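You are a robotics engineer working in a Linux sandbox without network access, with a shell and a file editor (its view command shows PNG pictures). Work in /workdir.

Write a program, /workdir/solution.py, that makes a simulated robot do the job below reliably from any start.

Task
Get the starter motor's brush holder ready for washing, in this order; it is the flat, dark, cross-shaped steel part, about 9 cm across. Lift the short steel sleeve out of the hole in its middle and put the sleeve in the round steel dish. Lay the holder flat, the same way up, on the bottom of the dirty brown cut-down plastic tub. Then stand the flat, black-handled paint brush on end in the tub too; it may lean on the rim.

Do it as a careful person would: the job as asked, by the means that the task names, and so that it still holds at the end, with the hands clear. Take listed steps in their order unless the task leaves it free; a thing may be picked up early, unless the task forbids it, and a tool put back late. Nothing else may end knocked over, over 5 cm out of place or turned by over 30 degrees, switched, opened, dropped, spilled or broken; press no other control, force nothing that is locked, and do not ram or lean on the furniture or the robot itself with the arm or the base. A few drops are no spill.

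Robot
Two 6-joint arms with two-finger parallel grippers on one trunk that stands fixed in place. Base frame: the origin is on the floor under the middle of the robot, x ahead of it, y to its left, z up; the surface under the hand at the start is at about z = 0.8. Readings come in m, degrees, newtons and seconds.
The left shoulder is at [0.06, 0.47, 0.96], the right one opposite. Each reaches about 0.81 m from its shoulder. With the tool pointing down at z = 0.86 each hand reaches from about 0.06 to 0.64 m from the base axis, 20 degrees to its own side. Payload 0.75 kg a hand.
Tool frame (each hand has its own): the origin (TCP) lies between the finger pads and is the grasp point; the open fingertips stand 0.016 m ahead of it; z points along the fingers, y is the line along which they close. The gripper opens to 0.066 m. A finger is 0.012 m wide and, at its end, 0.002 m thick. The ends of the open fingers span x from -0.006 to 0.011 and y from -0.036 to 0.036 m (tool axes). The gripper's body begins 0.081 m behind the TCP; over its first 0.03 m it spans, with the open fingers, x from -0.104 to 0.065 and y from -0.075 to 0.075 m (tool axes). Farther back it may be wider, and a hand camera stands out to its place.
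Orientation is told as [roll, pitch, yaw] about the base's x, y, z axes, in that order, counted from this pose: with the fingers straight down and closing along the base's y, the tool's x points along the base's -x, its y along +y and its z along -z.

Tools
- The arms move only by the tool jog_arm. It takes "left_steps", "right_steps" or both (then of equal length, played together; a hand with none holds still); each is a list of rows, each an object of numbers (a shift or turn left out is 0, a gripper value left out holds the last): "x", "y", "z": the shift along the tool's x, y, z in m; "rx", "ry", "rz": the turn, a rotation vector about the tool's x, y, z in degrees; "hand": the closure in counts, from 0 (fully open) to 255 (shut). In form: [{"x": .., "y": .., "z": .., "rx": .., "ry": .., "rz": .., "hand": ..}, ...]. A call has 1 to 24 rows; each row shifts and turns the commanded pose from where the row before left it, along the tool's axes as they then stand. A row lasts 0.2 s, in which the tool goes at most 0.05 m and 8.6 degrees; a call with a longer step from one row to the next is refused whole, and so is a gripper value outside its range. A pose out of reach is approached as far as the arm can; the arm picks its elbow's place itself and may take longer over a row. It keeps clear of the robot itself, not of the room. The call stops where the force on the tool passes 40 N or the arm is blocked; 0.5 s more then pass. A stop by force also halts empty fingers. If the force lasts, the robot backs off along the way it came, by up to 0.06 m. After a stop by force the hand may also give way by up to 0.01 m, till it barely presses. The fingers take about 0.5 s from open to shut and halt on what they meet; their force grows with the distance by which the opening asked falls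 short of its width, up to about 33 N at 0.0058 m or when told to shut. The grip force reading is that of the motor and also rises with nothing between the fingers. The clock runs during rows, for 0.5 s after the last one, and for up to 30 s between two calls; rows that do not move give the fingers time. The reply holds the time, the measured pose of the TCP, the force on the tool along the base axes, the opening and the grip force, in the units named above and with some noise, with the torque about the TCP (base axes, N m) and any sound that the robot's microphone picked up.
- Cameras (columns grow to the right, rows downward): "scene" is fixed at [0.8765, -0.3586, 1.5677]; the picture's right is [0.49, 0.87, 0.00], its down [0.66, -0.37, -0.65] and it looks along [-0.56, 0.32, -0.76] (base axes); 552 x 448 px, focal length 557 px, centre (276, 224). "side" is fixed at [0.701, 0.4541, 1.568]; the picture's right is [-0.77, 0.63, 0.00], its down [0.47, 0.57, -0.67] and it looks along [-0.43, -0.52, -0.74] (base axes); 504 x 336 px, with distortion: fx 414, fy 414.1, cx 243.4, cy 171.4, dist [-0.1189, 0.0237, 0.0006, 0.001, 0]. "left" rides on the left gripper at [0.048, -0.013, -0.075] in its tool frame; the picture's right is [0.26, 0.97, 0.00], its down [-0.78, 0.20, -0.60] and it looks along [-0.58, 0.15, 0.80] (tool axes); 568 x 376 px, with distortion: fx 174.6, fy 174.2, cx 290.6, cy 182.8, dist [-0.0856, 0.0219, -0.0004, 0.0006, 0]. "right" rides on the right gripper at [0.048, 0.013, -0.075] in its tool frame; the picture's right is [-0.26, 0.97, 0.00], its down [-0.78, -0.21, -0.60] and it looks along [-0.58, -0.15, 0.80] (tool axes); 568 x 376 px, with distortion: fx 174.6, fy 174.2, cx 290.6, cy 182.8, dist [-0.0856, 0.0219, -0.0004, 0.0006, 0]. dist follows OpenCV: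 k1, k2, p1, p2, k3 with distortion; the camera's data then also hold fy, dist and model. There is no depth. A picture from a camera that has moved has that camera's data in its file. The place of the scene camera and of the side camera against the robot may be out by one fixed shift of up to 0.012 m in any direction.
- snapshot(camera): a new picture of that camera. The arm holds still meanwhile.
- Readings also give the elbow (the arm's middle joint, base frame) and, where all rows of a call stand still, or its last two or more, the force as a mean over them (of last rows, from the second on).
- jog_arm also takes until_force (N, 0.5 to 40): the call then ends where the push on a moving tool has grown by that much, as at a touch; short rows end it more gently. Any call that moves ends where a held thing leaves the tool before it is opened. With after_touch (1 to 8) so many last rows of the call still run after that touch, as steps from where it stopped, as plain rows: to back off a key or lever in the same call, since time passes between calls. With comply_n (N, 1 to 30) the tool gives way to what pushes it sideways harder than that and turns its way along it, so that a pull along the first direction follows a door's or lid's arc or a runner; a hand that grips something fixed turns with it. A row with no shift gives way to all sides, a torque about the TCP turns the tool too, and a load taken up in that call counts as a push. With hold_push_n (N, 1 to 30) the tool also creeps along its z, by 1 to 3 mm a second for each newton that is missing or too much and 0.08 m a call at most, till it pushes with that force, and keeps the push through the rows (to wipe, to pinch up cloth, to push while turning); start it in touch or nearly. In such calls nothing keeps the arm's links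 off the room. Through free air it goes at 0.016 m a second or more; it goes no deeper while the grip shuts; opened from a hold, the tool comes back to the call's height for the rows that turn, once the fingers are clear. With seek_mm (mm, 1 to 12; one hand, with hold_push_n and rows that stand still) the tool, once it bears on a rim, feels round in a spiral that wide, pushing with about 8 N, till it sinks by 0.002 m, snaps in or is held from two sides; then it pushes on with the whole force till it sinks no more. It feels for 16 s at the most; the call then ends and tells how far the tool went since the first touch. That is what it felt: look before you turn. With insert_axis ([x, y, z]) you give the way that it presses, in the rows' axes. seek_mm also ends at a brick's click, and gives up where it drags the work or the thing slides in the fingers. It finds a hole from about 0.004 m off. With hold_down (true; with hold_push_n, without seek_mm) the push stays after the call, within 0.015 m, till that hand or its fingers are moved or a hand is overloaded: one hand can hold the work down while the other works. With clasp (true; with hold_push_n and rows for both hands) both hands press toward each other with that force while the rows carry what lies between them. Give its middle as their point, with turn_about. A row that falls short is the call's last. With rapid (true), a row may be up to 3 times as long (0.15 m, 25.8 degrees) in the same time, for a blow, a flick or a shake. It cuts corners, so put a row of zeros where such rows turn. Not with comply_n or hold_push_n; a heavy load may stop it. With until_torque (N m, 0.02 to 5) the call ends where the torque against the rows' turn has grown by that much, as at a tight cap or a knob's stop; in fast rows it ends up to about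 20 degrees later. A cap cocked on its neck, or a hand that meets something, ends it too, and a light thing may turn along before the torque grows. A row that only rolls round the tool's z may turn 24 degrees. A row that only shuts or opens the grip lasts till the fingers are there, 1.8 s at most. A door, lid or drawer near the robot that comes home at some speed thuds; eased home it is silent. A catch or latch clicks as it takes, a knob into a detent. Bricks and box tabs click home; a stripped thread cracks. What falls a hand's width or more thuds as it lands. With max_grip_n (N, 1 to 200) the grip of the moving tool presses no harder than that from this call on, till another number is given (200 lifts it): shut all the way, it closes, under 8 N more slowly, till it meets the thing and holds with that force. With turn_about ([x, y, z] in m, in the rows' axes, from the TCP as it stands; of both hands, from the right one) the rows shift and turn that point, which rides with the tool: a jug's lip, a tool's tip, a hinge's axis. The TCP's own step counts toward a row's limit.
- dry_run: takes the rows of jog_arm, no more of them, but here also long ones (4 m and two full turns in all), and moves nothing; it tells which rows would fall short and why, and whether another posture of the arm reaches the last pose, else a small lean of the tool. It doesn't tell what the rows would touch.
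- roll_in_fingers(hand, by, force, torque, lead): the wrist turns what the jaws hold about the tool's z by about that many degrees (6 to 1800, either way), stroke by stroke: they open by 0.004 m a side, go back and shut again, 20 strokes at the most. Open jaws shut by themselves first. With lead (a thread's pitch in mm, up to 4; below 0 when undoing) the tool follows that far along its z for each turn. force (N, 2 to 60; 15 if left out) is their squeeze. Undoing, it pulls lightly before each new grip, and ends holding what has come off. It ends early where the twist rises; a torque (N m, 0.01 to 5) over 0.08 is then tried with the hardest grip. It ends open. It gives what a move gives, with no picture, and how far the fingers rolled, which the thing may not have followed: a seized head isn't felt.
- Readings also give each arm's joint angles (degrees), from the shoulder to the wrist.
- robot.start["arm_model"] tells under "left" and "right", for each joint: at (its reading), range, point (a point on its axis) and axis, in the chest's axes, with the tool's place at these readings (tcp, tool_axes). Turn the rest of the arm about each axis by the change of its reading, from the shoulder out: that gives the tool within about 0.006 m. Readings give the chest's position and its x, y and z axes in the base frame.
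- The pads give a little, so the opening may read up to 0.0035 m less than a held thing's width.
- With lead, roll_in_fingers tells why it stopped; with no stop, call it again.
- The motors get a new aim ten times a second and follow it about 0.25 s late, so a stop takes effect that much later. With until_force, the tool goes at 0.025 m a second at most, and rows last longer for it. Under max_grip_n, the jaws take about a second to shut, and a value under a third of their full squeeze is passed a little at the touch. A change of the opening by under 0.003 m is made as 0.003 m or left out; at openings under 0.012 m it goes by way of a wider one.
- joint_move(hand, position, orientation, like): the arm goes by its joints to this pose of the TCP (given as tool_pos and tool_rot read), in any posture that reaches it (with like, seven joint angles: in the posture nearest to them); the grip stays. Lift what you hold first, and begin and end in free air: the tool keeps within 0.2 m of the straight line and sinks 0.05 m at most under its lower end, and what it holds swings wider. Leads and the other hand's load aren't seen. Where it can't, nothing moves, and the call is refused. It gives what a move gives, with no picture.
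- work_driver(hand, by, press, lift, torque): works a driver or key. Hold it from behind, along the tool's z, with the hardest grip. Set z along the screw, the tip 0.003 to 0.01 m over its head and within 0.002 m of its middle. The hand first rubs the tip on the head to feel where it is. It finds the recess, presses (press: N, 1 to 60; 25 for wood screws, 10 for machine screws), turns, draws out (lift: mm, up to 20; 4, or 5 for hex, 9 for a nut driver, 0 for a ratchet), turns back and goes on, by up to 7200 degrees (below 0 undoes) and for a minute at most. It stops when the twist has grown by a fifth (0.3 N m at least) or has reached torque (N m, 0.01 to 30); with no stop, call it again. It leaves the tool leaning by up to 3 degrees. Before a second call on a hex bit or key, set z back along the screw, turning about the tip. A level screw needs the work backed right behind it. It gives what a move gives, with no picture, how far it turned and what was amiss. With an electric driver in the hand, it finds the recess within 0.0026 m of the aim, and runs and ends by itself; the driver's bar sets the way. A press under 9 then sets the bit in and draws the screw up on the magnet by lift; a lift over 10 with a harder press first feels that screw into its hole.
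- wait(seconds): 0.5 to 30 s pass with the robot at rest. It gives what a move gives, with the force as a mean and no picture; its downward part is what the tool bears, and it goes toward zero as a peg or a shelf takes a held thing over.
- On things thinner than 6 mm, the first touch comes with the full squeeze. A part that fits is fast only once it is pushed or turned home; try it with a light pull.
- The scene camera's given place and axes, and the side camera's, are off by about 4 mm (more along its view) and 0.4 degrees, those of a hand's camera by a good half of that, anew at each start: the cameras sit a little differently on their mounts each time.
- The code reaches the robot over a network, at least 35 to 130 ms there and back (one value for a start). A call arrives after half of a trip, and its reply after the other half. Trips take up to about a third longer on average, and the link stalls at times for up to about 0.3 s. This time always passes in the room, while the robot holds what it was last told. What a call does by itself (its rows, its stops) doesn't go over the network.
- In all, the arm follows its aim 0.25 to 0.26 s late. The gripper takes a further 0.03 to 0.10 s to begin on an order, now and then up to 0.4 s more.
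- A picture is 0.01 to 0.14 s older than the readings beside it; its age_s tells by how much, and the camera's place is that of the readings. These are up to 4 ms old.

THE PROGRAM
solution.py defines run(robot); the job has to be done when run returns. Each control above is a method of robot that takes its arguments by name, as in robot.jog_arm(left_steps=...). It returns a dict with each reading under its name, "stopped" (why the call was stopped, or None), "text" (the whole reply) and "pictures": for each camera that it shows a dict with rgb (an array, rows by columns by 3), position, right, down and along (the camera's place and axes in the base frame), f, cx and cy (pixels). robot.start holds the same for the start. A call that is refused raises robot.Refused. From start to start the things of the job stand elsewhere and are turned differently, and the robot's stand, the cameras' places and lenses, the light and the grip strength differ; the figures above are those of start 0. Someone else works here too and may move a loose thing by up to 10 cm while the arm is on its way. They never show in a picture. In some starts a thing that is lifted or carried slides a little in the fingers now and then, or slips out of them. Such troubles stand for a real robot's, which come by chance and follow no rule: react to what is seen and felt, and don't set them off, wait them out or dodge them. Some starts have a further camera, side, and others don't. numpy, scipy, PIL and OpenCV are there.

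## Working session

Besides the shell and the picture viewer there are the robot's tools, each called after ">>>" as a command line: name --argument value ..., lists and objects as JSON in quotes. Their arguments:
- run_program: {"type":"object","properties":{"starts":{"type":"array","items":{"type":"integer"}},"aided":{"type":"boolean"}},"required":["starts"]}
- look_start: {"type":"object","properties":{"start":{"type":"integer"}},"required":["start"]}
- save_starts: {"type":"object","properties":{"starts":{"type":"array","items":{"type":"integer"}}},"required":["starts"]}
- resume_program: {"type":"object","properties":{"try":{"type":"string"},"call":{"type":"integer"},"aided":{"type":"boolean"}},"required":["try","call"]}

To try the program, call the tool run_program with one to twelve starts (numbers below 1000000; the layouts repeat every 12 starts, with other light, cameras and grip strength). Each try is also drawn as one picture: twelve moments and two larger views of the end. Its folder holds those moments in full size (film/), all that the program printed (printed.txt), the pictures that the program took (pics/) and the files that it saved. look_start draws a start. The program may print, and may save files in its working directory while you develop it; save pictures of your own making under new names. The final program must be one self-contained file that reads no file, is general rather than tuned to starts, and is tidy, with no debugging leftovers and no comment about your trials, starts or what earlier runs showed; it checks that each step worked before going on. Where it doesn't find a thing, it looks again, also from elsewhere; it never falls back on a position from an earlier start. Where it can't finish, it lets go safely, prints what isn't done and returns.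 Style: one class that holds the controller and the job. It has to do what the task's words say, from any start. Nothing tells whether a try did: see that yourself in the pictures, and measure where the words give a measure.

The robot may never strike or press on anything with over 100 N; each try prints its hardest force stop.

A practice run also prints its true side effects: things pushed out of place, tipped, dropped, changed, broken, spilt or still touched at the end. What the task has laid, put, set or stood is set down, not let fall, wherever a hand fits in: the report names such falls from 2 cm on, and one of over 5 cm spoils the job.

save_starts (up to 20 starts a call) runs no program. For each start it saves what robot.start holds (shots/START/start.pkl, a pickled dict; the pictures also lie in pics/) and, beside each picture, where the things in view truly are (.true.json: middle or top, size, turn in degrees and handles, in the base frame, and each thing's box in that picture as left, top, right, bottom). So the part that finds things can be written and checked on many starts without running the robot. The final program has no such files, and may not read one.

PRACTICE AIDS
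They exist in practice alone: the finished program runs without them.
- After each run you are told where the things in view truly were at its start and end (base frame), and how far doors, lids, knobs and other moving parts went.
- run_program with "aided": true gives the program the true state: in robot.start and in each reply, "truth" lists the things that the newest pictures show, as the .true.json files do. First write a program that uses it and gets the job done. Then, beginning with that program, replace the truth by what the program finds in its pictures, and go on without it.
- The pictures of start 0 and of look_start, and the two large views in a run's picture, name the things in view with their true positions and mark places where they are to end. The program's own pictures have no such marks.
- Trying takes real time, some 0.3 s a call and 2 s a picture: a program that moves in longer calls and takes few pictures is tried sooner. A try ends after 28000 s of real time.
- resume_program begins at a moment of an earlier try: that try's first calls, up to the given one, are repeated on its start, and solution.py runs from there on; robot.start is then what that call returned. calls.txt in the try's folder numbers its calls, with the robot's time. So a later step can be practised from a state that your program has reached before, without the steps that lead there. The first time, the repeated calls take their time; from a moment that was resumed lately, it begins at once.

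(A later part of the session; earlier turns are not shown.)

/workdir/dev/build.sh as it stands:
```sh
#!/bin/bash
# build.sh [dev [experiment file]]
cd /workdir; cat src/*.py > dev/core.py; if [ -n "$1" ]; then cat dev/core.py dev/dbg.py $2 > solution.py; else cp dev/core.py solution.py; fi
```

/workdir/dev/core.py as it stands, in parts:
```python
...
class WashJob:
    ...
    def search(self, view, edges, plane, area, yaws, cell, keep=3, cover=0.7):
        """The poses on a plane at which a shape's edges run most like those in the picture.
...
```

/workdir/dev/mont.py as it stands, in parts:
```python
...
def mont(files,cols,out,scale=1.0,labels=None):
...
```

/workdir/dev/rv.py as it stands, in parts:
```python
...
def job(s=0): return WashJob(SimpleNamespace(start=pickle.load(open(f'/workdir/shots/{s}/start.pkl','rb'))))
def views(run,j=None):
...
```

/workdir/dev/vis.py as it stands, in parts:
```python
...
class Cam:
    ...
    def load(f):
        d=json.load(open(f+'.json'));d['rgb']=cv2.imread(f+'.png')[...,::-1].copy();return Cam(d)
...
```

```bash
cd /workdir; cat dev/rv.py; cat dev/t_144.py; cat dev/dbg.py; cat dev/e11.py; cat dev/mont.py; cat dev/gr.sh
```

```text
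"""load the views of a run"""
import sys,pickle,glob,json;sys.path.insert(0,'/workdir/dev')
from core import *
from mont import mont
np.set_printoptions(precision=1,suppress=True,linewidth=200)
def job(s=0): return WashJob(SimpleNamespace(start=pickle.load(open(f'/workdir/shots/{s}/start.pkl','rb'))))
def views(run,j=None):
    j=j or job();V=pickle.load(open(f'/workdir/runs/{run}/views.pkl','rb'))
    F=[f for f in sorted(glob.glob(f'/workdir/runs/{run}/pics/*.png')) if not f.split('/')[-1].startswith('000')]
    out=[]
    for d,f in zip(V,F):
        assert f.endswith(d['camera']+'.png'),(f,d['camera'])
        v=SimpleNamespace(**d);v.file=f;v.bgr=cv2.imread(f);rgb=v.bgr[...,::-1].astype(np.float32);v.image=np.sqrt(rgb+4)
        v.free=np.ones(rgb.shape[:2],np.uint8)
        if v.hand is not None:
            for s in (-1, 1):
                corners = j.finger_corners(v.width, s)
                for near, far in zip(corners, corners[1:]):
                    points = np.linspace(near, far, 6).reshape(-1, 3)
                    pixels, ahead = j.project(v, apply(v.hand, points))
                    if ahead.sum() > 2: cv2.fillConvexPoly(v.free, cv2.convexHull(pixels[ahead].round().astype(np.int32)), 0)
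            v.free[-len(rgb) // 4:] = 0
        v.free[[0, -1]] = v.free[:, [0, -1]] = 0
        v.free = cv2.erode(v.free, np.ones((5, 5), np.uint8));out.append(v)
        if v.load and v.hand is not None and v.camera==v.load[1]: j.hide(v,apply(v.hand@v.load[2],OUTLINES[v.load[0]]))
    return out
def draw(j,v,items,zoom=3,pad=30,gamma=.7):
    """items: (pose, edges)"""
    im=(255*(v.bgr/255.)**gamma).astype(np.uint8);im=cv2.resize(im,None,fx=zoom,fy=zoom,interpolation=cv2.INTER_CUBIC);U=[]
    for k,(p,e) in enumerate(items):
        u,a=j.project(v,apply(p,e[:,:3]));u=u[a];U.append(u)
        for x in u: cv2.circle(im,tuple(np.round(x*zoom+(zoom-1)/2).astype(int)),1,[(0,255,0),(0,0,255),(255,255,0)][k%3],-1)
    U=np.vstack(U);lo=np.maximum(U.min(0)-pad,0).astype(int)*zoom;hi=(U.max(0)+pad).astype(int)*zoom
    return im[lo[1]:hi[1],lo[0]:hi[0]]
if __name__=='__main__':
    ims=[];L=[]
    for a in sys.argv[3:]:
        run,calls=a.split(':')
        V=views(run)
        for c in calls.split(','):
            for v in V:
                if v.call==int(c): ims.append(v.bgr);L.append(f'{run} {c}')
    mont(ims,int(sys.argv[1]),'/tmp/m.png',float(sys.argv[2]),L)
import sys;sys.path.insert(0,'/workdir/dev')
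from rv import *
j=job(0);ims=[];L=[]
for f in sorted(glob.glob('/workdir/runs/031_start144/pics/*.png')):
    n=f.split('/')[-1]
    if int(n[:3])<40 or int(n[:3])>100: continue
    p=json.load(open(f[:-3]+'json'));bgr=cv2.imread(f)
    v=SimpleNamespace(pose=j.camera_pose(p),focal=np.array([p['f'],p.get('fy',p['f'])]),centre=np.array([p['cx'],p['cy']]),lens=np.array(p.get('dist',[0]*5),float))
    u,a=j.project(v,np.array([[.427,-.062,.81]]));u=u[0];d=np.linalg.norm(v.pose[:3,3]-[.427,-.062,.81]);r=int(v.focal[0]*.07/d)
    if not a[0] or r<30 or not(r<u[0]<bgr.shape[1]-r and r*.5<u[1]<bgr.shape[0]-r): continue
    x,y=u.astype(int);c=bgr[max(y-r,0):y+r,x-r:x+r];c=(255*(c/255.)**.7).astype(np.uint8)
    ims.append(cv2.resize(c,None,fx=400/(2*r),fy=400/(2*r),interpolation=cv2.INTER_CUBIC));L.append(n)
mont(ims[:12],4,'/tmp/m.png',labels=L[:12])


np.set_printoptions(precision=1,suppress=True,linewidth=200)
import time as _time,pickle as _pickle
NM={'holder':'brush holder','tub':'cut-down tub','dish':'steel parts dish','brush':'paint brush','sleeve':'keeper sleeve'}
def fmt(p): return f"{(p[:3,3]*1e3).round(1)} yaw {bearing(p[:2,0]):.1f} slope {slope(p):.1f}"
def log(*a):
    with open('log.txt','a') as f: print(*a,file=f)
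class Spy:
    def __init__(s,r): s.r=r;s.start=r.start;s.Refused=r.Refused;s.n=0;s.TR={};s.t=0;s.see(r.start)
    def see(s,rep):
        s.t=rep.get('time',s.t)
        for t in rep.get('truth',[]):
            k={v:k for k,v in NM.items()}.get(t['name'])
            if not k: continue
            o=s.TR.get(k)
            if o is None or np.abs(np.subtract(o['centre'],t['centre'])).max()>.0015 or abs(o['tilt']-t['tilt'])>1 or abs(wrap(o['yaw']-t['yaw']))>3:
                s.TR[k]=t;log(f"         TRUE {k} {t['centre']} yaw {t['yaw']} tilt {t['tilt']} z {t.get('foot_top_z')}")
    def __getattr__(s,n):
        def call(**k):
            rep=getattr(s.r,n)(**k);s.n+=1;s.see(rep);return rep
        return call
class Dev(WashJob):
    VIEWS=[]
    def rep(s,arm,goal,tag):
        h=s.hand(arm);r=s.reading
        log(f"{s.robot.n:3d} {tag:8s} {arm.name[0]} t{r['time']:.0f} at {(h[:3,3]*1e3).round(0)} err {(h[:3,3]-goal[:3,3])*1e3} {between(goal,h)[3:]} q {s.joints(arm).round(0)} F {r[arm.name+'_contact_force']} w {s.width(arm)} {r['stopped'] or ''}")
    def straight(s,arm,goal,*a,**k):
        try: super().straight(arm,goal,*a,**k)
        finally: s.rep(arm,goal,'straight')
    def swing(s,arm,goal,*a,**k):
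        try: super().swing(arm,goal,*a,**k)
        finally: s.rep(arm,goal,'swing')
    def fingers(s,arm,opening,*a,**k):
        h=s.hand(arm)
        try: super().fingers(arm,opening,*a,**k)
        finally: s.rep(arm,h,f'grip {opening:.3f}')
    def look(s,camera):
        v=super().look(camera);log(f"{s.robot.n:3d} look {camera}");v.call=s.robot.n;v.camera=camera
        s.VIEWS.append({k:x for k,x in vars(v).items() if k not in('image','free')}|dict(width=s.width(s.arms[camera]) if camera in SIDE else None,places=dict(s.places),load=s.load and (s.load.name,s.load.arm.name,s.load.pose),truth=dict(s.robot.TR)))
        _pickle.dump(s.VIEWS,open('views.pkl','wb'));return v
    def find(s,view,name,plane,reach,*a,**k):
        t=_time.time();F=super().find(view,name,plane,reach,*a,**k)
        log(f"      find {name} r{reach if not np.ndim(reach) else 'all'} "+(f"{F[0].quality:.2f} {fmt(F[0].pose)} next {[round(f.quality,2) for f in F[1:] if apart(f.pose,F[0].pose)>.01][:2]}" if F else 'none')+f" {_time.time()-t:.1f}s");return F
    def pick(s,name,P):
        m=s.mark(name);c,arm,side,g=s.best_grasp(s.resting(m),P);b=s.resting(m)@turn('z',side)
        log(f"PLAN {name} {arm.name} side {side} tilt {180-slope(g.pose):.0f} flip {int(g.pose[0,0]>0)} pick {s.strain(arm,[b@p for p in g.stages+[g.pose]]):.2f} place {min(o for a,h,o in P if a is arm and h is g):.2f}");super().pick(name,P)
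    DR=[]
    def drive(s,arm,path,opening=None,touching=False,**k):
        b=s.joints(arm);super().drive(arm,path,opening,touching,**k)
        s.DR.append(dict(arm=arm.name,call=s.robot.n,before=b,path=np.array(path),aim=arm.aim.copy(),after=s.joints(arm),touching=touching,load=s.load and s.load.name,F=s.reading[arm.name+'_contact_force']));_pickle.dump(s.DR,open('drives.pkl','wb'))
    def find_standing(s,v,n,place,cup):
        F=super().find_standing(v,n,place,cup);f=max(F,key=lambda f:f.quality,default=None)
        if f: p=np.linalg.inv(place)@f.pose;log('   STANDING',f"lean {np.degrees(np.arccos(-p[2,0])):.1f} q {f.quality:.2f} centre {apply(p,(0,0,.0065))*1e3}")
        return F
    def is_placed(s,step,arm=None):
        r=super().is_placed(step,arm);log('   PLACED',step.name,r);return r
    def note(s,arm):
        T=s.robot.TR;M=np.linalg.inv(s.places['tub'])@s.hand(arm)@s.load.pose;foot=apply(M,(.0985,0,.0065));c=apply(M,(0,0,.0065));t=''
        if 'brush' in T: t=f"| centre err {1e3*(c-np.array(T['brush']['centre'])+[*T['tub']['centre'][:2],TABLE])} lean err {slope(M)-T['brush']['tilt']:.1f}"
        log('   NOTE foot r %.1f z %.1f az %.0f lean %.1f'%(1e3*np.hypot(*foot[:2]),1e3*foot[2]-4,bearing(foot),slope(M)-90),t)
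    def track(s,arm,name):
        super().track(arm,name)
        if s.load and s.load.name=='brush': s.note(arm)
    def carry(s,pose,pace=None,**k):
        super().carry(pose,pace,**k)
        if s.load.name=='brush' and pace==.003: s.note(s.load.arm)
    def tub_around(s,brush):
        r=super().tub_around(brush)
        if 'brush' in s.robot.TR:
            tub=r
            T=s.robot.TR;b=T['brush'];g=between(tub,s.hand(s.load.arm))[:3];y=np.radians(b['yaw']);h=abs(np.cos(np.radians(b['tilt'])))
            top=np.array([-np.cos(y)*h,-np.sin(y)*h,np.sqrt(1-h*h)]);c=np.array(b['centre'])-[*T['tub']['centre'][:2],TABLE];tg=c+.04*top;f=c-.0985*top;u=tg[:2]/np.hypot(*tg[:2])
            a=between(brush,tub@shift(z=TUB.height))[1];ta=-(c-.025*top)[:2]@brush[:2,1]
            log(f"   GRIP {'ok' if r is not s.places['tub'] else 'LOST'} seen {1e3*np.hypot(*g[:2]):.0f}/{1e3*g[2]:.0f}a{1e3*a:.0f} true {1e3*np.hypot(*tg[:2]):.0f}/{1e3*tg[2]:.0f}a{1e3*ta:.0f} L{np.degrees(np.arcsin(top[:2]@u)):.0f} f{1e3*f[:2]@u:.0f} z{1e3*(b['foot_top_z'][0]-.804):.0f} t{T['tub']['tilt']}")
        return r
    def attempt(s,step):
        log('ATTEMPT',step.name)
        try: super().attempt(step)
        except Setback as e: log('SETBACK',e);raise
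    def calibrate(s,arm,p):
        super().calibrate(arm,p);log('cal',arm.name,between(arm.given_mount,arm.mount)*[1e3,1e3,1e3,1,1,1])
def run(robot):
    s=Dev(Spy(robot));s.work();s.look('scene')
START=140
HOLD={140:((0.572,-0.043),-147,(0.562,-0.05)),119:((0.557,0.008),-48,(0.547,0.015))}
class Res(Dev):
    def go(s,now):
        start=s.robot.start['pictures']
        for arm in s.arms.values(): s.calibrate(arm,start[arm.name])
        views=[s.make_view(c,start[c]) for c in s.cameras]
        for n in("dish","tub","holder","brush"): s.survey(views,n)
        s.reading=now
        for arm in s.arms.values(): arm.aim=s.joints(arm)
        s.arms['left'].parked=True
        h,y,t=HOLD[START];s.places['tub']=shift(*t,TABLE)
        s.inside['holder']=shift(h[0]-t[0],h[1]-t[1],.004)@turn('z',y);s.places['holder']=s.places['tub']@s.inside['holder']
        s.places['brush']=s.places['tub']@turn('z',-165)@standing(.022,0,14);s.lost.add('brush')
        st=Step("brush","tub",s.brush_grasps,s.brush_ways,s.place_brush,(0.1,35,0.26),s.find_standing,s.stands_up)
        for _ in range(4):
            try: s.attempt(st);break
            except Setback as e: print(e)
        s.withdraw()
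def run(robot):
    spy=Spy(robot);now=robot.start;spy.start=_pickle.load(open(f'/workdir/shots/{START}/start.pkl','rb'))
    Res(spy).go(now)
import sys,cv2,numpy as np
def mont(files,cols,out,scale=1.0,labels=None):
    ims=[cv2.imread(f) if isinstance(f,str) else f for f in files]
    ims=[i for i in ims if i is not None]
    ims=[cv2.resize(i,None,fx=scale,fy=scale,interpolation=cv2.INTER_CUBIC if scale>1 else cv2.INTER_AREA) for i in ims]
    h=max(i.shape[0] for i in ims);w=max(i.shape[1] for i in ims)
    rows=(len(ims)+cols-1)//cols
    M=np.zeros((rows*h,cols*w,3),np.uint8)
    for k,i in enumerate(ims):
        r,c=divmod(k,cols);M[r*h:r*h+i.shape[0],c*w:c*w+i.shape[1]]=i
        cv2.putText(M,str(labels[k]) if labels else str(k),(c*w+3,r*h+14),0,0.5,(0,255,255),1)
    cv2.imwrite(out,M)
if __name__=='__main__':
    mont(sys.argv[4:],int(sys.argv[2]),sys.argv[1],float(sys.argv[3]))
#!/bin/bash
for d in /workdir/runs/$1_*; do echo "$(basename $d | sed 's/.*start//'): $(grep -E -B2 "GRIP" $d/log.txt | grep -E "GRIP|find tub" | sed -E 's/ *find tub r0.03 ([0-9.]*).*/q\1/; s/ *find tub r0.14.*/W/; s/ *GRIP (ok )?seen//; s/true/T/' | tr '\n' ' ' | sed 's/ q/ | q/g') => $(grep 'TRUE brush' $d/log.txt | tail -1 | sed -E 's/.*tilt ([0-9]*) z \[([0-9.]*).*/\1 \2/')"; done
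```

```bash
cd /workdir; python - <<'E'
import cv2,numpy as np
d='runs/046_start166/pics/'
ims=[cv2.imread(d+n+'.png') for n in ('082_right','086_right','091_left','095_right','098_right','170_right')]
cv2.imwrite('/tmp/m.png',np.vstack([np.hstack(ims[i:i+2]) for i in (0,2,4)]))
E
```

```text
(no output)
```

View /tmp/m.png

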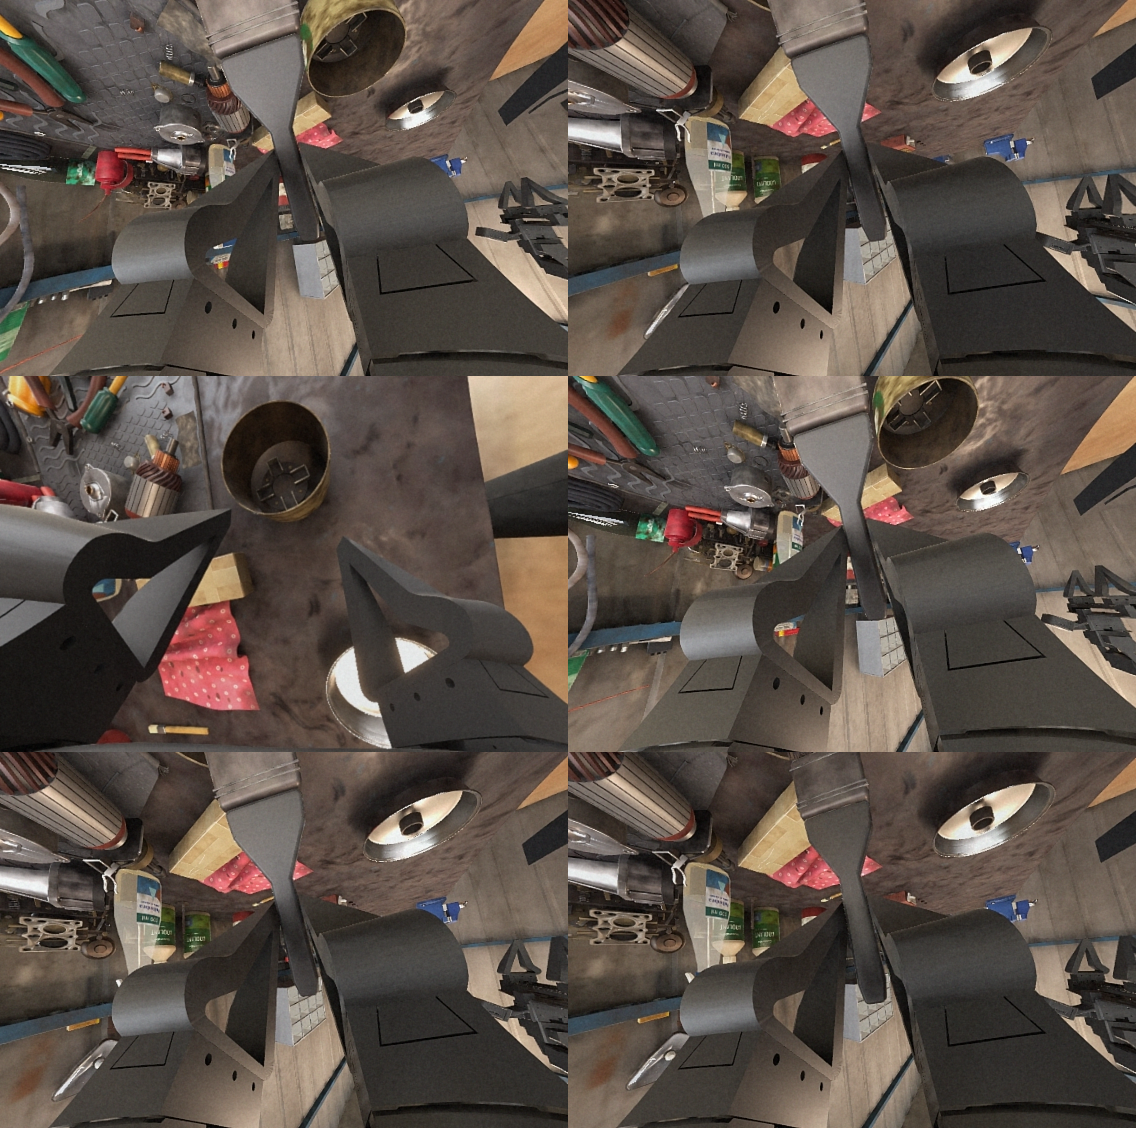

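```bash
cd /workdir; dev/build.sh dev; wc -l solution.py
```

```text
1208 solution.py
```

>>> run_program --starts '[166]' --aided true

```text
start 166: the program ran to its end; ended at 374 s after 170 calls; force stops 0; side effects: wash tub was pushed out of place; picture: runs/047_start166/film.png
truly, at the start (base frame, m): keeper sleeve middle [0.41, -0.05, 0.809], turned -90.0 degrees; dish top [0.448, 0.187, 0.814], turned 129.0 degrees; brush holder middle [0.41, -0.05, 0.806], turned -90.0 degrees; wash tub top [0.518, -0.106, 0.804], turned 1.0 degrees; paint brush middle [0.418, -0.274, 0.806], turned 32.0 degrees; cut-down tub middle [0.518, -0.106, 0.837], turned 1.0 degrees; steel parts dish middle [0.448, 0.187, 0.821], turned 129.0 degrees
truly, at the end (base frame, m): keeper sleeve middle [0.446, 0.186, 0.823], turned -60.0 degrees; dish top [0.448, 0.187, 0.814], turned 129.0 degrees; brush holder middle [0.554, 0.008, 0.81], turned -111.0 degrees; wash tub top [0.543, -0.001, 0.804], turned -24.0 degrees; paint brush middle [0.522, -0.042, 0.902], turned 64.0 degrees; cut-down tub middle [0.543, -0.001, 0.837], turned -24.0 degrees; steel parts dish middle [0.448, 0.187, 0.821], turned 129.0 degrees
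truly, parts that move: centre plate turns from 0 (shut) to 360 (open) degrees: 0 at the start, 0 to 0 on the way, 0 at the end; shift fork turns from 0 (shut) to 22 (open) degrees: -0 at the start, -0 to -0 on the way, -0 at the end; drive pinion slides from 0 (shut) to 15 (open) mm: -0 at the start, -0 to -0 on the way, -0 at the end; tester switch turns from -18 (shut) to 18 (open) degrees: -17.9 at the start, -17.9 to -17.9 on the way, -17.9 at the end; spring coil slides from 0 (shut) to 5 (open) mm: 0 at the start, 0 to 0 on the way, 0 at the end; spray trigger turns from 0 (shut) to 16 (open) degrees: -0 at the start, -0 to -0 on the way, -0 at the end
Setback: the tub is not where it was.
Setback: the tub is not where it was.
Setback: the brush was not seen in its place.
Setback: the brush has to be taken in another grasp.
```

```bash
cd /workdir; grep -n "ATTEMPT brush" runs/047_start166/log.txt; awk '/ATTEMPT brush/{f=1} f' runs/047_start166/log.txt | cut -c1-190 | head -110
```

```text
102:ATTEMPT brush
135:ATTEMPT brush
160:ATTEMPT brush
265:ATTEMPT brush
297:ATTEMPT brush
ATTEMPT brush
PLAN brush right side 0 tilt 17 flip 1 pick 1.40 place 0.46
 51 swing    r t107 at [ 396. -305.  929.] err [-1.2  1.3 -0.8] [ 0.4 -0.  -0.1] q [ 25.  -4. 120.   4.  48. 170.] F [12.3, 7.4, 1.0] w 0.0397 
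 52 look right
      find brush r0.03 1.69 [ 417.8 -267.5  796.8] yaw 25.9 slope 0.0 next [] 0.3s
 53 straight r t109 at [ 397. -277.  855.] err [-2.7 -0.2 -2.1] [  0.1  -0.4 -11.8] q [ 30.   6. 123.  -2.  34. 174.] F [1.1, -0.3, 5.8] w 0.0397 
 54 look right
      find brush r0.03 1.73 [ 418.4 -279.9  793.2] yaw 24.7 slope 0.1 next [] 0.2s
 55 straight r t112 at [ 381. -296.  818.] err [-0.8  0.7 -1.2] [  0.1   0.1 -12.7] q [ 29.   8. 131.  -3.  24. 174.] F [2.6, 2.4, 7.4] w 0.0397 
 56 look right
      find brush r0.03 1.76 [ 423.5 -286.6  794.9] yaw 24.3 slope 0.2 next [] 0.2s
 57 straight r t115 at [ 384. -301.  804.] err [-2.7  2.5  3.1] [  0.2  -0.2 -11.9] q [ 28.  10. 131.  -2.  22. 173.] F [-5.5, 1.7, 16.0] w 0.0401 
         TRUE brush [0.412, -0.264, 0.808] yaw 44.0 tilt 6 z [0.797, 0.82]
 59 grip 0.000 r t119 at [ 384. -300.  804.] err [-0.3  0.3  0.3] [ 0.1 -0.  -0. ] q [ 28.  10. 131.  -2.  22. 173.] F [0.0, 0.2, 0.0] w 0.0131 
         TRUE brush [0.416, -0.268, 0.834] yaw 42.0 tilt 6 z [0.823, 0.846]
 60 straight r t122 at [ 386. -302.  830.] err [-0.8  1.1 -1. ] [  0.1  -0.2 -10.6] q [ 28.   6. 129.  -2.  28. 174.] F [-2.2, -0.5, -11.6] w 0.0131 
         TRUE brush [0.417, -0.271, 0.895] yaw 41.0 tilt 7 z [0.883, 0.906]
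 61 straight r t124 at [ 385. -302.  890.] err [-1.2 -0.   0.1] [-0.1 -0.   0.1] q [ 28.  -2. 125.  -2.  40. 174.] F [-1.0, 0.7, -11.0] w 0.0131 
         TRUE brush [0.48, -0.228, 0.955] yaw -177.0 tilt 42 z [0.885, 1.024]
         TRUE brush [0.546, -0.232, 0.981] yaw -112.0 tilt 57 z [0.894, 1.068]
 63 swing    r t132 at [ 559. -214. 1022.] err [ 0.2 -1.5 -2.5] [-0.1  0.3  0.3] q [ 17.  19.  78.  34.  56. -54.] F [-18.6, -4.8, -6.5] w 0.0131 
 64 look right
      find tub r0.03 1.34 [519.8 -86.7 824. ] yaw -0.4 slope 7.2 next [0.69] 0.1s
      find tub r0.14 0.95 [522.6 -66.9 811.9] yaw -0.5 slope 1.7 next [0.87, 0.68] 0.0s
   NOTE foot r 177.4 z 96.3 az -91 lean -35.1 | centre err [-8.   4.7 -0.4] lean err -2.1
         TRUE brush [0.541, -0.087, 1.004] yaw -118.0 tilt 71 z [0.909, 1.099]
 65 straight r t135 at [ 553.  -80. 1051.] err [ 0.5 -1.5 -1.8] [-0.   0.5  0.4] q [ 30.  27.  66.  36.  49. -41.] F [-18.8, -12.5, -6.7] w 0.0131 
         TRUE brush [0.536, -0.078, 0.936] yaw -117.0 tilt 71 z [0.841, 1.031]
 66 straight r t138 at [551. -73. 983.] err [ 1.9 -2.  -0.8] [0.  0.4 0.2] q [ 31.  29.  75.  43.  39. -51.] F [3.5, -0.1, 5.6] w 0.0131 
 67 look right
      find tub r0.03 0.52 [503.1 -73.7 836.7] yaw -0.3 slope 7.1 next [0.38, 0.16] 0.1s
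      find tub r0.14 0.74 [ 627.4 -113.   813.4] yaw -0.3 slope 9.6 next [0.69, 0.57] 0.1s
SETBACK the tub is not where it was
ATTEMPT brush
         TRUE brush [0.538, -0.078, 0.977] yaw -117.0 tilt 72 z [0.881, 1.073]
 68 straight r t140 at [ 551.  -72. 1027.] err [-0.   0.1 -4.6] [-0.2  0.6 -0.2] q [ 31.  28.  68.  37.  46. -43.] F [-0.5, 0.1, -10.3] w 0.0131 
         TRUE brush [0.249, -0.424, 1.006] yaw -158.0 tilt 33 z [0.946, 1.067]
 69 swing    r t144 at [ 281. -401. 1030.] err [ 0.7 -1.3 -0.2] [-0.3 -0.1 -0. ] q [ 17. -24. 116.   0.  87.   2.] F [11.9, 5.0, 3.9] w 0.0131 
 70 swing    l t149 at [499. -25. 946.] err [0.5 1.  0.9] [ 0.3  0.  -0.5] q [41. 47. 43. 26. 64. 93.] F [-22.8, 20.0, -4.2] w 0.066 
 71 look left
      find tub rall 1.71 [ 520.2 -109.3  811.7] yaw 0.0 slope 2.7 next [0.72, 0.64] 0.1s
         TRUE brush [0.247, -0.425, 1.005] yaw -158.0 tilt 33 z [0.945, 1.066]
 72 swing    l t154 at [ 276.  397. 1029.] err [-3.7 -3.  -0.8] [ 0.2 -0.1  0.3] q [ 18. -24. 117.   0.  87.   3.] F [11.1, -5.3, 4.3] w 0.066 
         TRUE brush [0.556, -0.221, 0.971] yaw -95.0 tilt 78 z [0.872, 1.07]
 73 swing    r t158 at [ 560. -215. 1029.] err [ 1.3 -2.1 -1.1] [-0.1  0.1  0.2] q [ 17.  18.  78.  34.  55. -55.] F [-18.3, -7.1, -5.1] w 0.0131 
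 74 look right
      find tub r0.03 1.12 [520.  -86.6 823.9] yaw 0.0 slope 2.5 next [0.92, 0.82] 0.1s
      find tub r0.14 1.08 [521.6 -74.2 816.4] yaw -0.1 slope 2.2 next [0.92, 0.57] 0.0s
   NOTE foot r 187.4 z 88.2 az -90 lean -31.6 | centre err [-13.4 -22.    5.1] lean err -19.6
         TRUE brush [0.545, -0.059, 0.996] yaw -84.0 tilt 84 z [0.896, 1.096]
 75 straight r t162 at [ 548.  -60. 1052.] err [ 0.7 -0.3  0.1] [0.3 0.1 0.1] q [ 33.  29.  60.  27.  51. -35.] F [-20.0, -14.1, -7.5] w 0.0131 
         TRUE brush [0.538, -0.056, 0.927] yaw -80.0 tilt 85 z [0.827, 1.027]
         TRUE tub [0.521, -0.101, 0.837] yaw 2.0 tilt 0 z [0.8, 0.874]
 76 straight r t165 at [544. -59. 983.] err [-1.2 -1.3  1. ] [ 0.3 -0.1 -0.3] q [ 34.  29.  73.  34.  39. -44.] F [6.3, 2.9, 7.9] w 0.0131 
 77 look right
      find tub r0.03 0.12 [512.3 -92.2 808. ] yaw 0.0 slope 2.5 next [0.1, 0.09] 0.0s
      find tub r0.14 0.60 [634.5 -16.2 823.1] yaw -0.0 slope 4.2 next [0.6, 0.59] 0.0s
SETBACK the tub is not where it was
ATTEMPT brush
         TRUE brush [0.54, -0.059, 0.967] yaw -84.0 tilt 84 z [0.867, 1.067]
 78 straight r t167 at [ 544.  -59. 1023.] err [ 0.1 -0.7 -4.3] [-0.1  0.8  0. ] q [ 34.  28.  66.  29.  46. -38.] F [-2.1, -1.0, -10.2] w 0.0131 
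         TRUE brush [0.252, -0.423, 0.995] yaw -156.0 tilt 46 z [0.918, 1.071]
 79 swing    r t171 at [ 280. -401. 1032.] err [ 0.3 -0.9  2.1] [-0.5 -0.6 -0.1] q [ 17. -24. 116.   0.  87.   2.] F [12.1, 4.8, 4.2] w 0.0131 
 80 swing    l t176 at [500. -26. 944.] err [ 0.6  0.1 -0.5] [ 0.1 -0.3 -0.3] q [41. 48. 42. 25. 64. 93.] F [-22.3, 20.0, -3.4] w 0.066 
 81 look left
      find tub rall 1.71 [ 522.  -108.1  811.8] yaw 0.0 slope 2.8 next [0.71, 0.7] 0.1s
         TRUE brush [0.25, -0.424, 0.994] yaw -156.0 tilt 46 z [0.918, 1.07]
 82 swing    l t180 at [ 277.  402. 1028.] err [-2.6  1.7 -1.9] [0.3 0.  0.2] q [ 17. -24. 117.   0.  87.   2.] F [11.2, -4.9, 4.7] w 0.066 
         TRUE brush [0.558, -0.213, 0.968] yaw -80.0 tilt 83 z [0.868, 1.068]
 83 swing    r t184 at [ 559. -211. 1028.] err [-1.2  0.2 -1.8] [-0.2  0.1  0.3] q [ 18.  19.  78.  34.  55. -55.] F [-17.6, -6.2, -5.3] w 0.0131 
 84 look right
      find tub r0.03 1.22 [523.4 -80.6 820.4] yaw 0.0 slope 3.7 next [0.89, 0.89] 0.1s
      find tub r0.14 1.05 [524.1 -72.2 815.2] yaw -0.0 slope 1.7 next [0.85, 0.74] 0.0s
   NOTE foot r 186.3 z 97.3 az -91 lean -33.9 | centre err [-13.6 -25.3  15. ] lean err -26.9
         TRUE brush [0.545, -0.056, 0.989] yaw 0.0 tilt 92 z [0.889, 1.089]
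 85 straight r t188 at [ 545.  -64. 1048.] err [-0.  -3.2 -2.4] [ 0.1  0.5 -0.1] q [ 33.  26.  66.  31.  47. -39.] F [-18.0, -13.5, -5.7] w 0.0131 
         TRUE holder [0.555, -0.063, 0.81] yaw -89.0 tilt 0 z [0.804, 0.817]
         TRUE brush [0.544, -0.041, 0.924] yaw 36.0 tilt 98 z [0.824, 1.023]
         TRUE tub [0.543, -0.07, 0.837] yaw -7.0 tilt 0 z [0.8, 0.874]
 86 straight r t191 at [544. -56. 982.] err [-0.4  0.3  1.3] [ 0.   0.1 -0. ] q [ 34.  29.  74.  38.  36. -48.] F [4.7, 1.7, 6.0] w 0.0131 
 87 look right
      find tub r0.03 1.25 [535.9 -67.2 806.4] yaw 0.1 slope 5.4 next [0.95, 0.92] 0.1s
      find tub r0.14 0.77 [622.3 -45.  822.7] yaw 0.1 slope 3.1 next [0.66, 0.63] 0.0s
   NOTE foot r 39.3 z 46.1 az -130 lean -26.5 | centre err [ -6.8 -19.5  14.1] lean err -34.5
         TRUE holder [0.552, -0.058, 0.81] yaw -89.0 tilt 0 z [0.804, 0.817]
         TRUE brush [0.516, -0.068, 0.911] yaw 63.0 tilt 118 z [0.821, 1.001]
         TRUE tub [0.54, -0.066, 0.837] yaw -7.0 tilt 0 z [0.8, 0.874]
 88 straight r t196 at [ 522. -108.  966.] err [-3.2  2.1 -4.1] [-0.1  0.5  0. ] q [  27.   22.  104.  109.   35. -122.] F [16.0, 8.5, -4.1] w 0.0131 
   NOTE foot r 47.3 z 19.7 az -124 lean -5.5 | centre err [  2.  -28.9  10.8] lean err -33.5
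         TRUE holder [0.559, -0.044, 0.81] yaw -102.0 tilt 0 z [0.804, 0.817]
         TRUE brush [0.519, -0.059, 0.895] yaw 63.0 tilt 126 z [0.811, 0.979]
         TRUE tub [0.546, -0.048, 0.837] yaw -20.0 tilt 0 z [0.8, 0.874]
 89 straight r t199 at [ 523. -106.  945.] err [-1.1  1.7  4. ] [-0.  -0.2 -0.3] q [  27.   25.  105.  115.   37. -128.] F [0.8, -0.2, 7.2] w 0.0131 
   NOTE foot r 43.7 z -1.2 az -121 lean -4.8 | centre err [  8.  -18.9   5.9] lean err -40.8
 90 straight r t200 at [ 523. -107.  945.] err [-1.4  1.2 -3.8] [-0.1  0.8  0. ] q [  27.   24.  105.  113.   36. -126.] F [1.7, 0.2, -9.9] w 0.0131 
   NOTE foot r 46.9 z -0.8 az -122 lean -5.8 | centre err [  7.2 -20.3   6.2] lean err -41.8
         TRUE holder [0.567, -0.028, 0.81] yaw -116.0 tilt 0 z [0.804, 0.817]
         TRUE brush [0.536, -0.038, 0.896] yaw 63.0 tilt 127 z [0.812, 0.979]
         TRUE tub [0.552, -0.029, 0.837] yaw -33.0 tilt 0 z [0.8, 0.874]
 91 straight r t203 at [539. -85. 945.] err [-0.  -2.3 -3.6] [0.1 0.7 0. ] q [  28.   28.   98.  111.   34. -123.] F [-14.6, -9.1, 2.6] w 0.0131 
   NOTE foot r 19.9 z -2.2 az -116 lean -5.7 | centre err [12.2 -0.5  3.8] lean err -42.7
         TRUE holder [0.566, -0.025, 0.81] yaw -117.0 tilt 0 z [0.804, 0.817]
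         TRUE brush [0.536, -0.035, 0.895] yaw 63.0 tilt 127 z [0.812, 0.978]
         TRUE tub [0.552, -0.026, 0.837] yaw -34.0 tilt 0 z [0.8, 0.874]
 92 straight r t205 at [539. -82. 944.] err [ 0.3 -0.2 -0.6] [ 0.4  0.1 -0. ] q [  29.   28.   98.  113.   34. -125.] F [3.3, 1.0, 7.0] w 0.0131 
   NOTE foot r 16.3 z -3.6 az -117 lean -5.1 | centre err [12.7  2.1  3.5] lean err -42.1
         TRUE holder [0.562, -0.016, 0.81] yaw -116.0 tilt 0 z [0.804, 0.817]
         TRUE brush [0.517, -0.044, 0.906] yaw 65.0 tilt 142 z [0.84, 0.972]
         TRUE tub [0.548, -0.017, 0.837] yaw -34.0 tilt 0 z [0.8, 0.874]
 93 straight r t208 at [ 522. -105.  944.] err [-1.9  3.  -0.9] [-0.2  0.6  0.1] q [  26.   30.  109.  135.   53. -148.] F [4.5, 2.9, 5.3] w 0.0131 
```

```bash
cd /workdir; cat > dev/t_first.py <<'E'
import glob,re,sys
for d in sorted(glob.glob('/workdir/runs/0[2-9]*_start*')):
    if d.split('/')[-1][:3]<sys.argv[1]: continue
    try: L=open(d+'/log.txt').read().split('\n')
    except: continue
    s=int(d.split('start')[1]);out=[];plan='';fits=[];on=False;k=0
    for l in L:
        if l.startswith('ATTEMPT'): on='brush' in l;k=0;fits=[]
        if not on: continue
        if l.startswith('PLAN brush'): m=re.search(r'tilt (\d+) flip (\d)',l);plan=l.split()[2][0]+m[1]+'/'+m[2]
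        m=re.search(r'find tub r0.03 ([\d.]+) \[ *(\S+) +(\S+) +(\S+) *\] yaw \S+ slope (\S+)',l)
        if m: fits.append([float(x) for x in m.groups()])
        if 'NOTE' in l and k<2 and fits:
            m=re.search(r'err \[ *(\S+) +(\S+) +(\S+) *\] lean err (\S+)',l);k+=1;f=fits[-1]
            out.append((plan+' ' if k==1 else '')+f"q{f[0]:.2f} z{f[3]-800:+.0f} s{f[4]:.0f}"+(f" e({float(m[1]):.0f},{float(m[2]):.0f},{float(m[3]):.0f}) L{float(m[4]):.0f}" if m else ''))
        if 'SETBACK' in l and 'tub' in l: out.append('LOST')
    if out: print(d.split('/')[-1][:3],s,f'[{s%12}]',' | '.join(out))
E
python dev/t_first.py 030 | sort -k3,3 -s | cut -c1-200; head -30 dev/t_hand4.py
```

```text
030 132 [0] r35/1 q1.83 z+6 s3 e(6,-3,2) L-1 | q1.81 z+6 s4 e(4,5,-3) L-2
032 144 [0] r35/1 q1.82 z+5 s4 e(5,-3,7) L-1 | q1.63 z+6 s4 e(3,0,3) L-5
036 144 [0] r35/1 q1.81 z+5 s4 e(-0,-12,7) L-4 | q1.76 z+6 s4 e(-1,-6,-2) L-4
030 130 [10] r35/1 q0.82 z-0 s6 e(-7,-29,-10) L5 | q1.28 z+8 s6 e(0,-8,1) L3
035 130 [10] LOST | r35/1 q1.33 z+28 s8 e(-6,-2,2) L-7 | q1.60 z+15 s7 e(5,0,-2) L-7
036 130 [10] LOST | r35/1 q1.47 z+28 s7 e(-6,1,-1) L-2 | q1.63 z+16 s6 e(9,5,-4) L-2
040 130 [10] r35/1 q1.41 z+30 s7 e(-4,-0,1) L-5 | q1.56 z+15 s6 e(5,1,-2) L-5
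045 118 [10] r35/1 q1.82 z+11 s6 e(-5,9,-0) L0 | q1.85 z+14 s7 e(-3,3,-2) L0
047 166 [10] r17/1 q1.34 z+24 s7 e(-8,5,-0) L-2 | LOST | r17/1 q1.12 z+24 s2 e(-13,-22,5) L-20 | LOST | r17/1 q1.22 z+20 s4 e(-14,-25,15) L-27 | q1.25 z+6 s5 e(-7,-20,14) L-34 | r35/1 q1.63 z+22 s5 e(
030 131 [11] r35/1 q1.79 z+3 s2 e(-0,6,-15) L4 | q1.69 z-0 s0 e(5,3,-6) L3
035 119 [11] r35/1 q1.74 z+1 s3 e(0,3,1) L-2 | q1.74 z+0 s3 e(-1,4,-0) L-1
036 119 [11] r35/1 q1.65 z+4 s3 e(-1,2,-14) L-1 | q1.70 z-1 s2 e(1,1,-4) L-2
040 119 [11] r35/1 q1.72 z+2 s3 e(-2,4,-3) L-6 | q1.73 z+1 s2 e(-1,2,-3) L-5
041 131 [11] r35/1 q1.82 z+1 s2 e(2,4,-12) L3 | q1.71 z-1 s2 e(7,3,-6) L2
030 133 [1] r26/1 q1.87 z-5 s5 e(-3,7,10) L-1 | q1.80 z+6 s2 e(3,2,-6) L2
035 121 [1] r26/1 q1.87 z+6 s3 e(0,5,-2) L2 | q1.73 z+11 s1 e(4,2,-8) L4
036 121 [1] r26/1 q1.82 z-6 s3 e(4,7,-3) L2 | q1.86 z-1 s4 e(3,2,-7) L3
045 109 [1] r26/1 q1.85 z-2 s5 e(-2,-1,15) L-0 | q1.54 z+12 s4 e(5,7,-8) L-0
030 134 [2] r35/1 q1.81 z+9 s2 e(3,2,-4) L1 | q1.82 z+10 s2 e(3,-6,-7) L2
045 110 [2] r35/1 q1.83 z+8 s1 e(2,-0,-4) L-2 | q1.78 z+4 s1 e(1,0,-3) L-3
030 135 [3] r35/1 q1.79 z+2 s4 e(-3,4,-8) L4 | q1.90 z-3 s3 e(2,3,-3) L2
035 135 [3] r35/1 q1.84 z+1 s3 e(-1,5,-9) L2 | q1.84 z-3 s2 e(3,3,-4) L1
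036 135 [3] r35/1 q1.84 z+1 s4 e(-3,3,-7) L3 | q1.83 z-3 s1 e(3,4,-2) L0
045 123 [3] r35/1 q1.86 z-1 s2 e(3,2,1) L-1 | q1.84 z-0 s1 e(2,2,-1) L1
030 136 [4] r35/1 q1.71 z+10 s2 e(8,2,-2) L0 | q1.80 z+8 s1 e(4,1,0) L1
040 124 [4] r35/1 q1.74 z+10 s2 e(2,-0,-5) L-9 | q1.78 z+9 s1 e(-2,-1,-3) L-8
045 112 [4] r35/1 q1.88 z+13 s1 e(7,1,-5) L1 | q1.89 z+8 s1 e(4,1,-0) L1
030 137 [5] r35/1 q1.84 z-1 s4 e(1,2,-0) L-1 | q1.84 z+3 s3 e(-2,2,-8) L-1
035 126 [6] r35/1 q1.76 z-7 s2 e(4,2,11) L-1 | q1.77 z+4 s2 e(1,2,5) L1
036 126 [6] r35/1 q1.73 z-8 s2 e(4,-1,12) L-1 | q1.70 z+4 s2 e(2,0,4) L-1
032 140 [8] r17/1 q1.86 z+4 s2 e(4,4,-4) L1 | q1.42 z+4 s2 e(2,5,-4) L1
035 140 [8] r17/1 q1.79 z+2 s1 e(8,2,5) L1 | q1.14 z+1 s2 e(6,4,4) L1 | r35/1 q1.66 z-2 s1 e(5,0,-9) L0 | q1.83 z-1 s2 e(2,0,-9) L2
036 128 [8] r26/1 q1.81 z+11 s1 e(4,6,-4) L3 | q1.70 z+4 s2 e(1,2,1) L2
036 140 [8] r17/1 q1.80 z-6 s6 e(-5,-14,-6) L5 | q1.57 z+0 s3 e(5,1,0) L3
040 128 [8] r26/1 q1.80 z+11 s1 e(3,3,-5) L2 | q1.81 z+3 s2 e(-1,0,-1) L1
040 140 [8] r17/1 q1.79 z+0 s2 e(3,2,-3) L1 | q1.54 z+0 s3 e(0,1,-1) L2
045 116 [8] r17/1 q1.88 z-5 s1 e(7,1,0) L1 | q1.59 z-1 s2 e(6,3,-0) L2
040 117 [9] r35/1 q1.83 z+5 s6 e(-5,6,-2) L-3 | q1.76 z-3 s7 e(2,1,-1) L-2
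from t_hand3 import *
O=go(E);pickle.dump(R,open('/tmp/hand2.pkl','wb'))
# mean residual (mm) per model edge sample, over good fits
res=[[] for _ in E]
for run,rows in R:
    for r in rows:
        if r['q']<.4: continue
        v=r['v'];P=placed(r['F'],E);ok=j.shown(v,P[:,:3]);px,n,off,st=j.match(v,P,5)
        nl=np.cross([0,0,1],E[:,3:6]);d=((j.project(v,apply(r['F'],E[:,:3]+.001*nl))[0]-px)*n).sum(1)
        for i in np.flatnonzero(ok): res[i].append(off[i]/d[i])
print(' '.join(f"({1e3*e[0]:.0f},{1e3*e[1]:.0f}){np.median(x):.1f}~{1.5*np.median(np.abs(x-np.median(x))):.1f}" for e,x in list(zip(E,res))[::2] if len(x)>10))
```

```bash
cd /workdir; cat > dev/t_vis.py <<'E'
import sys;sys.path.insert(0,'/workdir/dev')
from rv import *
j=job(0);ims=[];L=[]
for run in sys.argv[1:]:
    V=[v for v in views(run) if v.load and v.load[0]=='brush' and v.camera==v.load[1]]
    for v in V[-6:][:3] if '166' in run else V[:3]:
        ims.append(v.bgr[:260,100:500]);L.append(f'{run} {v.call}')
mont(ims,3,'/tmp/m.png',1,L)
E
python dev/t_vis.py 036_start130 040_start130 045_start118 045_start110; awk '/ATTEMPT brush/{n++} n>=5' runs/047_start166/log.txt | grep -E "NOTE|GRIP|PLAN|find tub" | cut -c1-150
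```

```text
PLAN brush right side 0 tilt 35 flip 1 pick 0.05 place 0.00
      find tub r0.03 1.63 [536.2  -5.2 822.3] yaw 0.3 slope 5.1 next [1.34, 1.32] 0.1s
   NOTE foot r 134.0 z 96.9 az -73 lean -16.5 | centre err [ -0.3   0.7 -15.4] lean err -35.5
      find tub r0.03 1.66 [536.6 -12.9 807. ] yaw 0.4 slope 5.5 next [1.1, 1.06] 0.1s
   NOTE foot r 19.1 z 42.0 az -143 lean -5.4 | centre err [-0.1 -1.6 -9. ] lean err -15.4
   NOTE foot r 46.7 z 23.3 az -120 lean -4.9 | centre err [-4.4 -9.1 -7.5] lean err -14.9
   NOTE foot r 45.8 z -5.6 az -119 lean -4.8 | centre err [ -0.  -11.   -7.4] lean err -13.8
   NOTE foot r 43.6 z -7.9 az -114 lean -4.5 | centre err [  0.2 -11.7  -7.7] lean err -13.5
   NOTE foot r 41.2 z -8.4 az -115 lean -3.9 | centre err [ -1.6 -11.2  -8.2] lean err -12.9
   NOTE foot r 44.5 z -4.6 az -119 lean -4.8 | centre err [ -2.7 -11.6  -7.5] lean err -14.8
   NOTE foot r 17.0 z -7.8 az -113 lean -5.0 | centre err [ 8.3  5.  -7.7] lean err -16.0
   NOTE foot r 15.7 z -8.4 az -113 lean -4.8 | centre err [ 8.7  5.9 -8.2] lean err -15.8
   NOTE foot r 9.2 z -4.4 az -112 lean 10.4 | centre err [14.2  6.3 -6.5] lean err 15.4
      find tub r0.03 1.69 [553.7 -10.5 809.1] yaw 0.3 slope 6.1 next [1.26, 1.2] 0.1s
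   GRIP ok seen 41/134a13 true 44/143a8 L5 f32 z-1 t0
   NOTE foot r 20.0 z -5.5 az -140 lean 10.8 | centre err [-0.7  7.4 -6.8] lean err 17.8
      find tub r0.03 1.80 [554.1 -10.6 810.2] yaw 0.3 slope 6.0 next [1.36, 1.29] 0.1s
   GRIP ok seen 44/134a7 true 48/142a3 L7 f31 z-1 t0
   NOTE foot r 18.3 z -5.5 az -125 lean 11.1 | centre err [-0.6  6.5 -6.8] lean err 19.1
      find tub r0.03 1.77 [555.4 -10.2 811.1] yaw 0.3 slope 6.1 next [1.35, 1.32] 0.1s
   GRIP ok seen 45/134a2 true 48/142a-2 L8 f29 z-1 t0
      find tub r0.03 1.52 [555.8  -9.7 818.6] yaw 0.3 slope 6.1 next [] 0.1s
```

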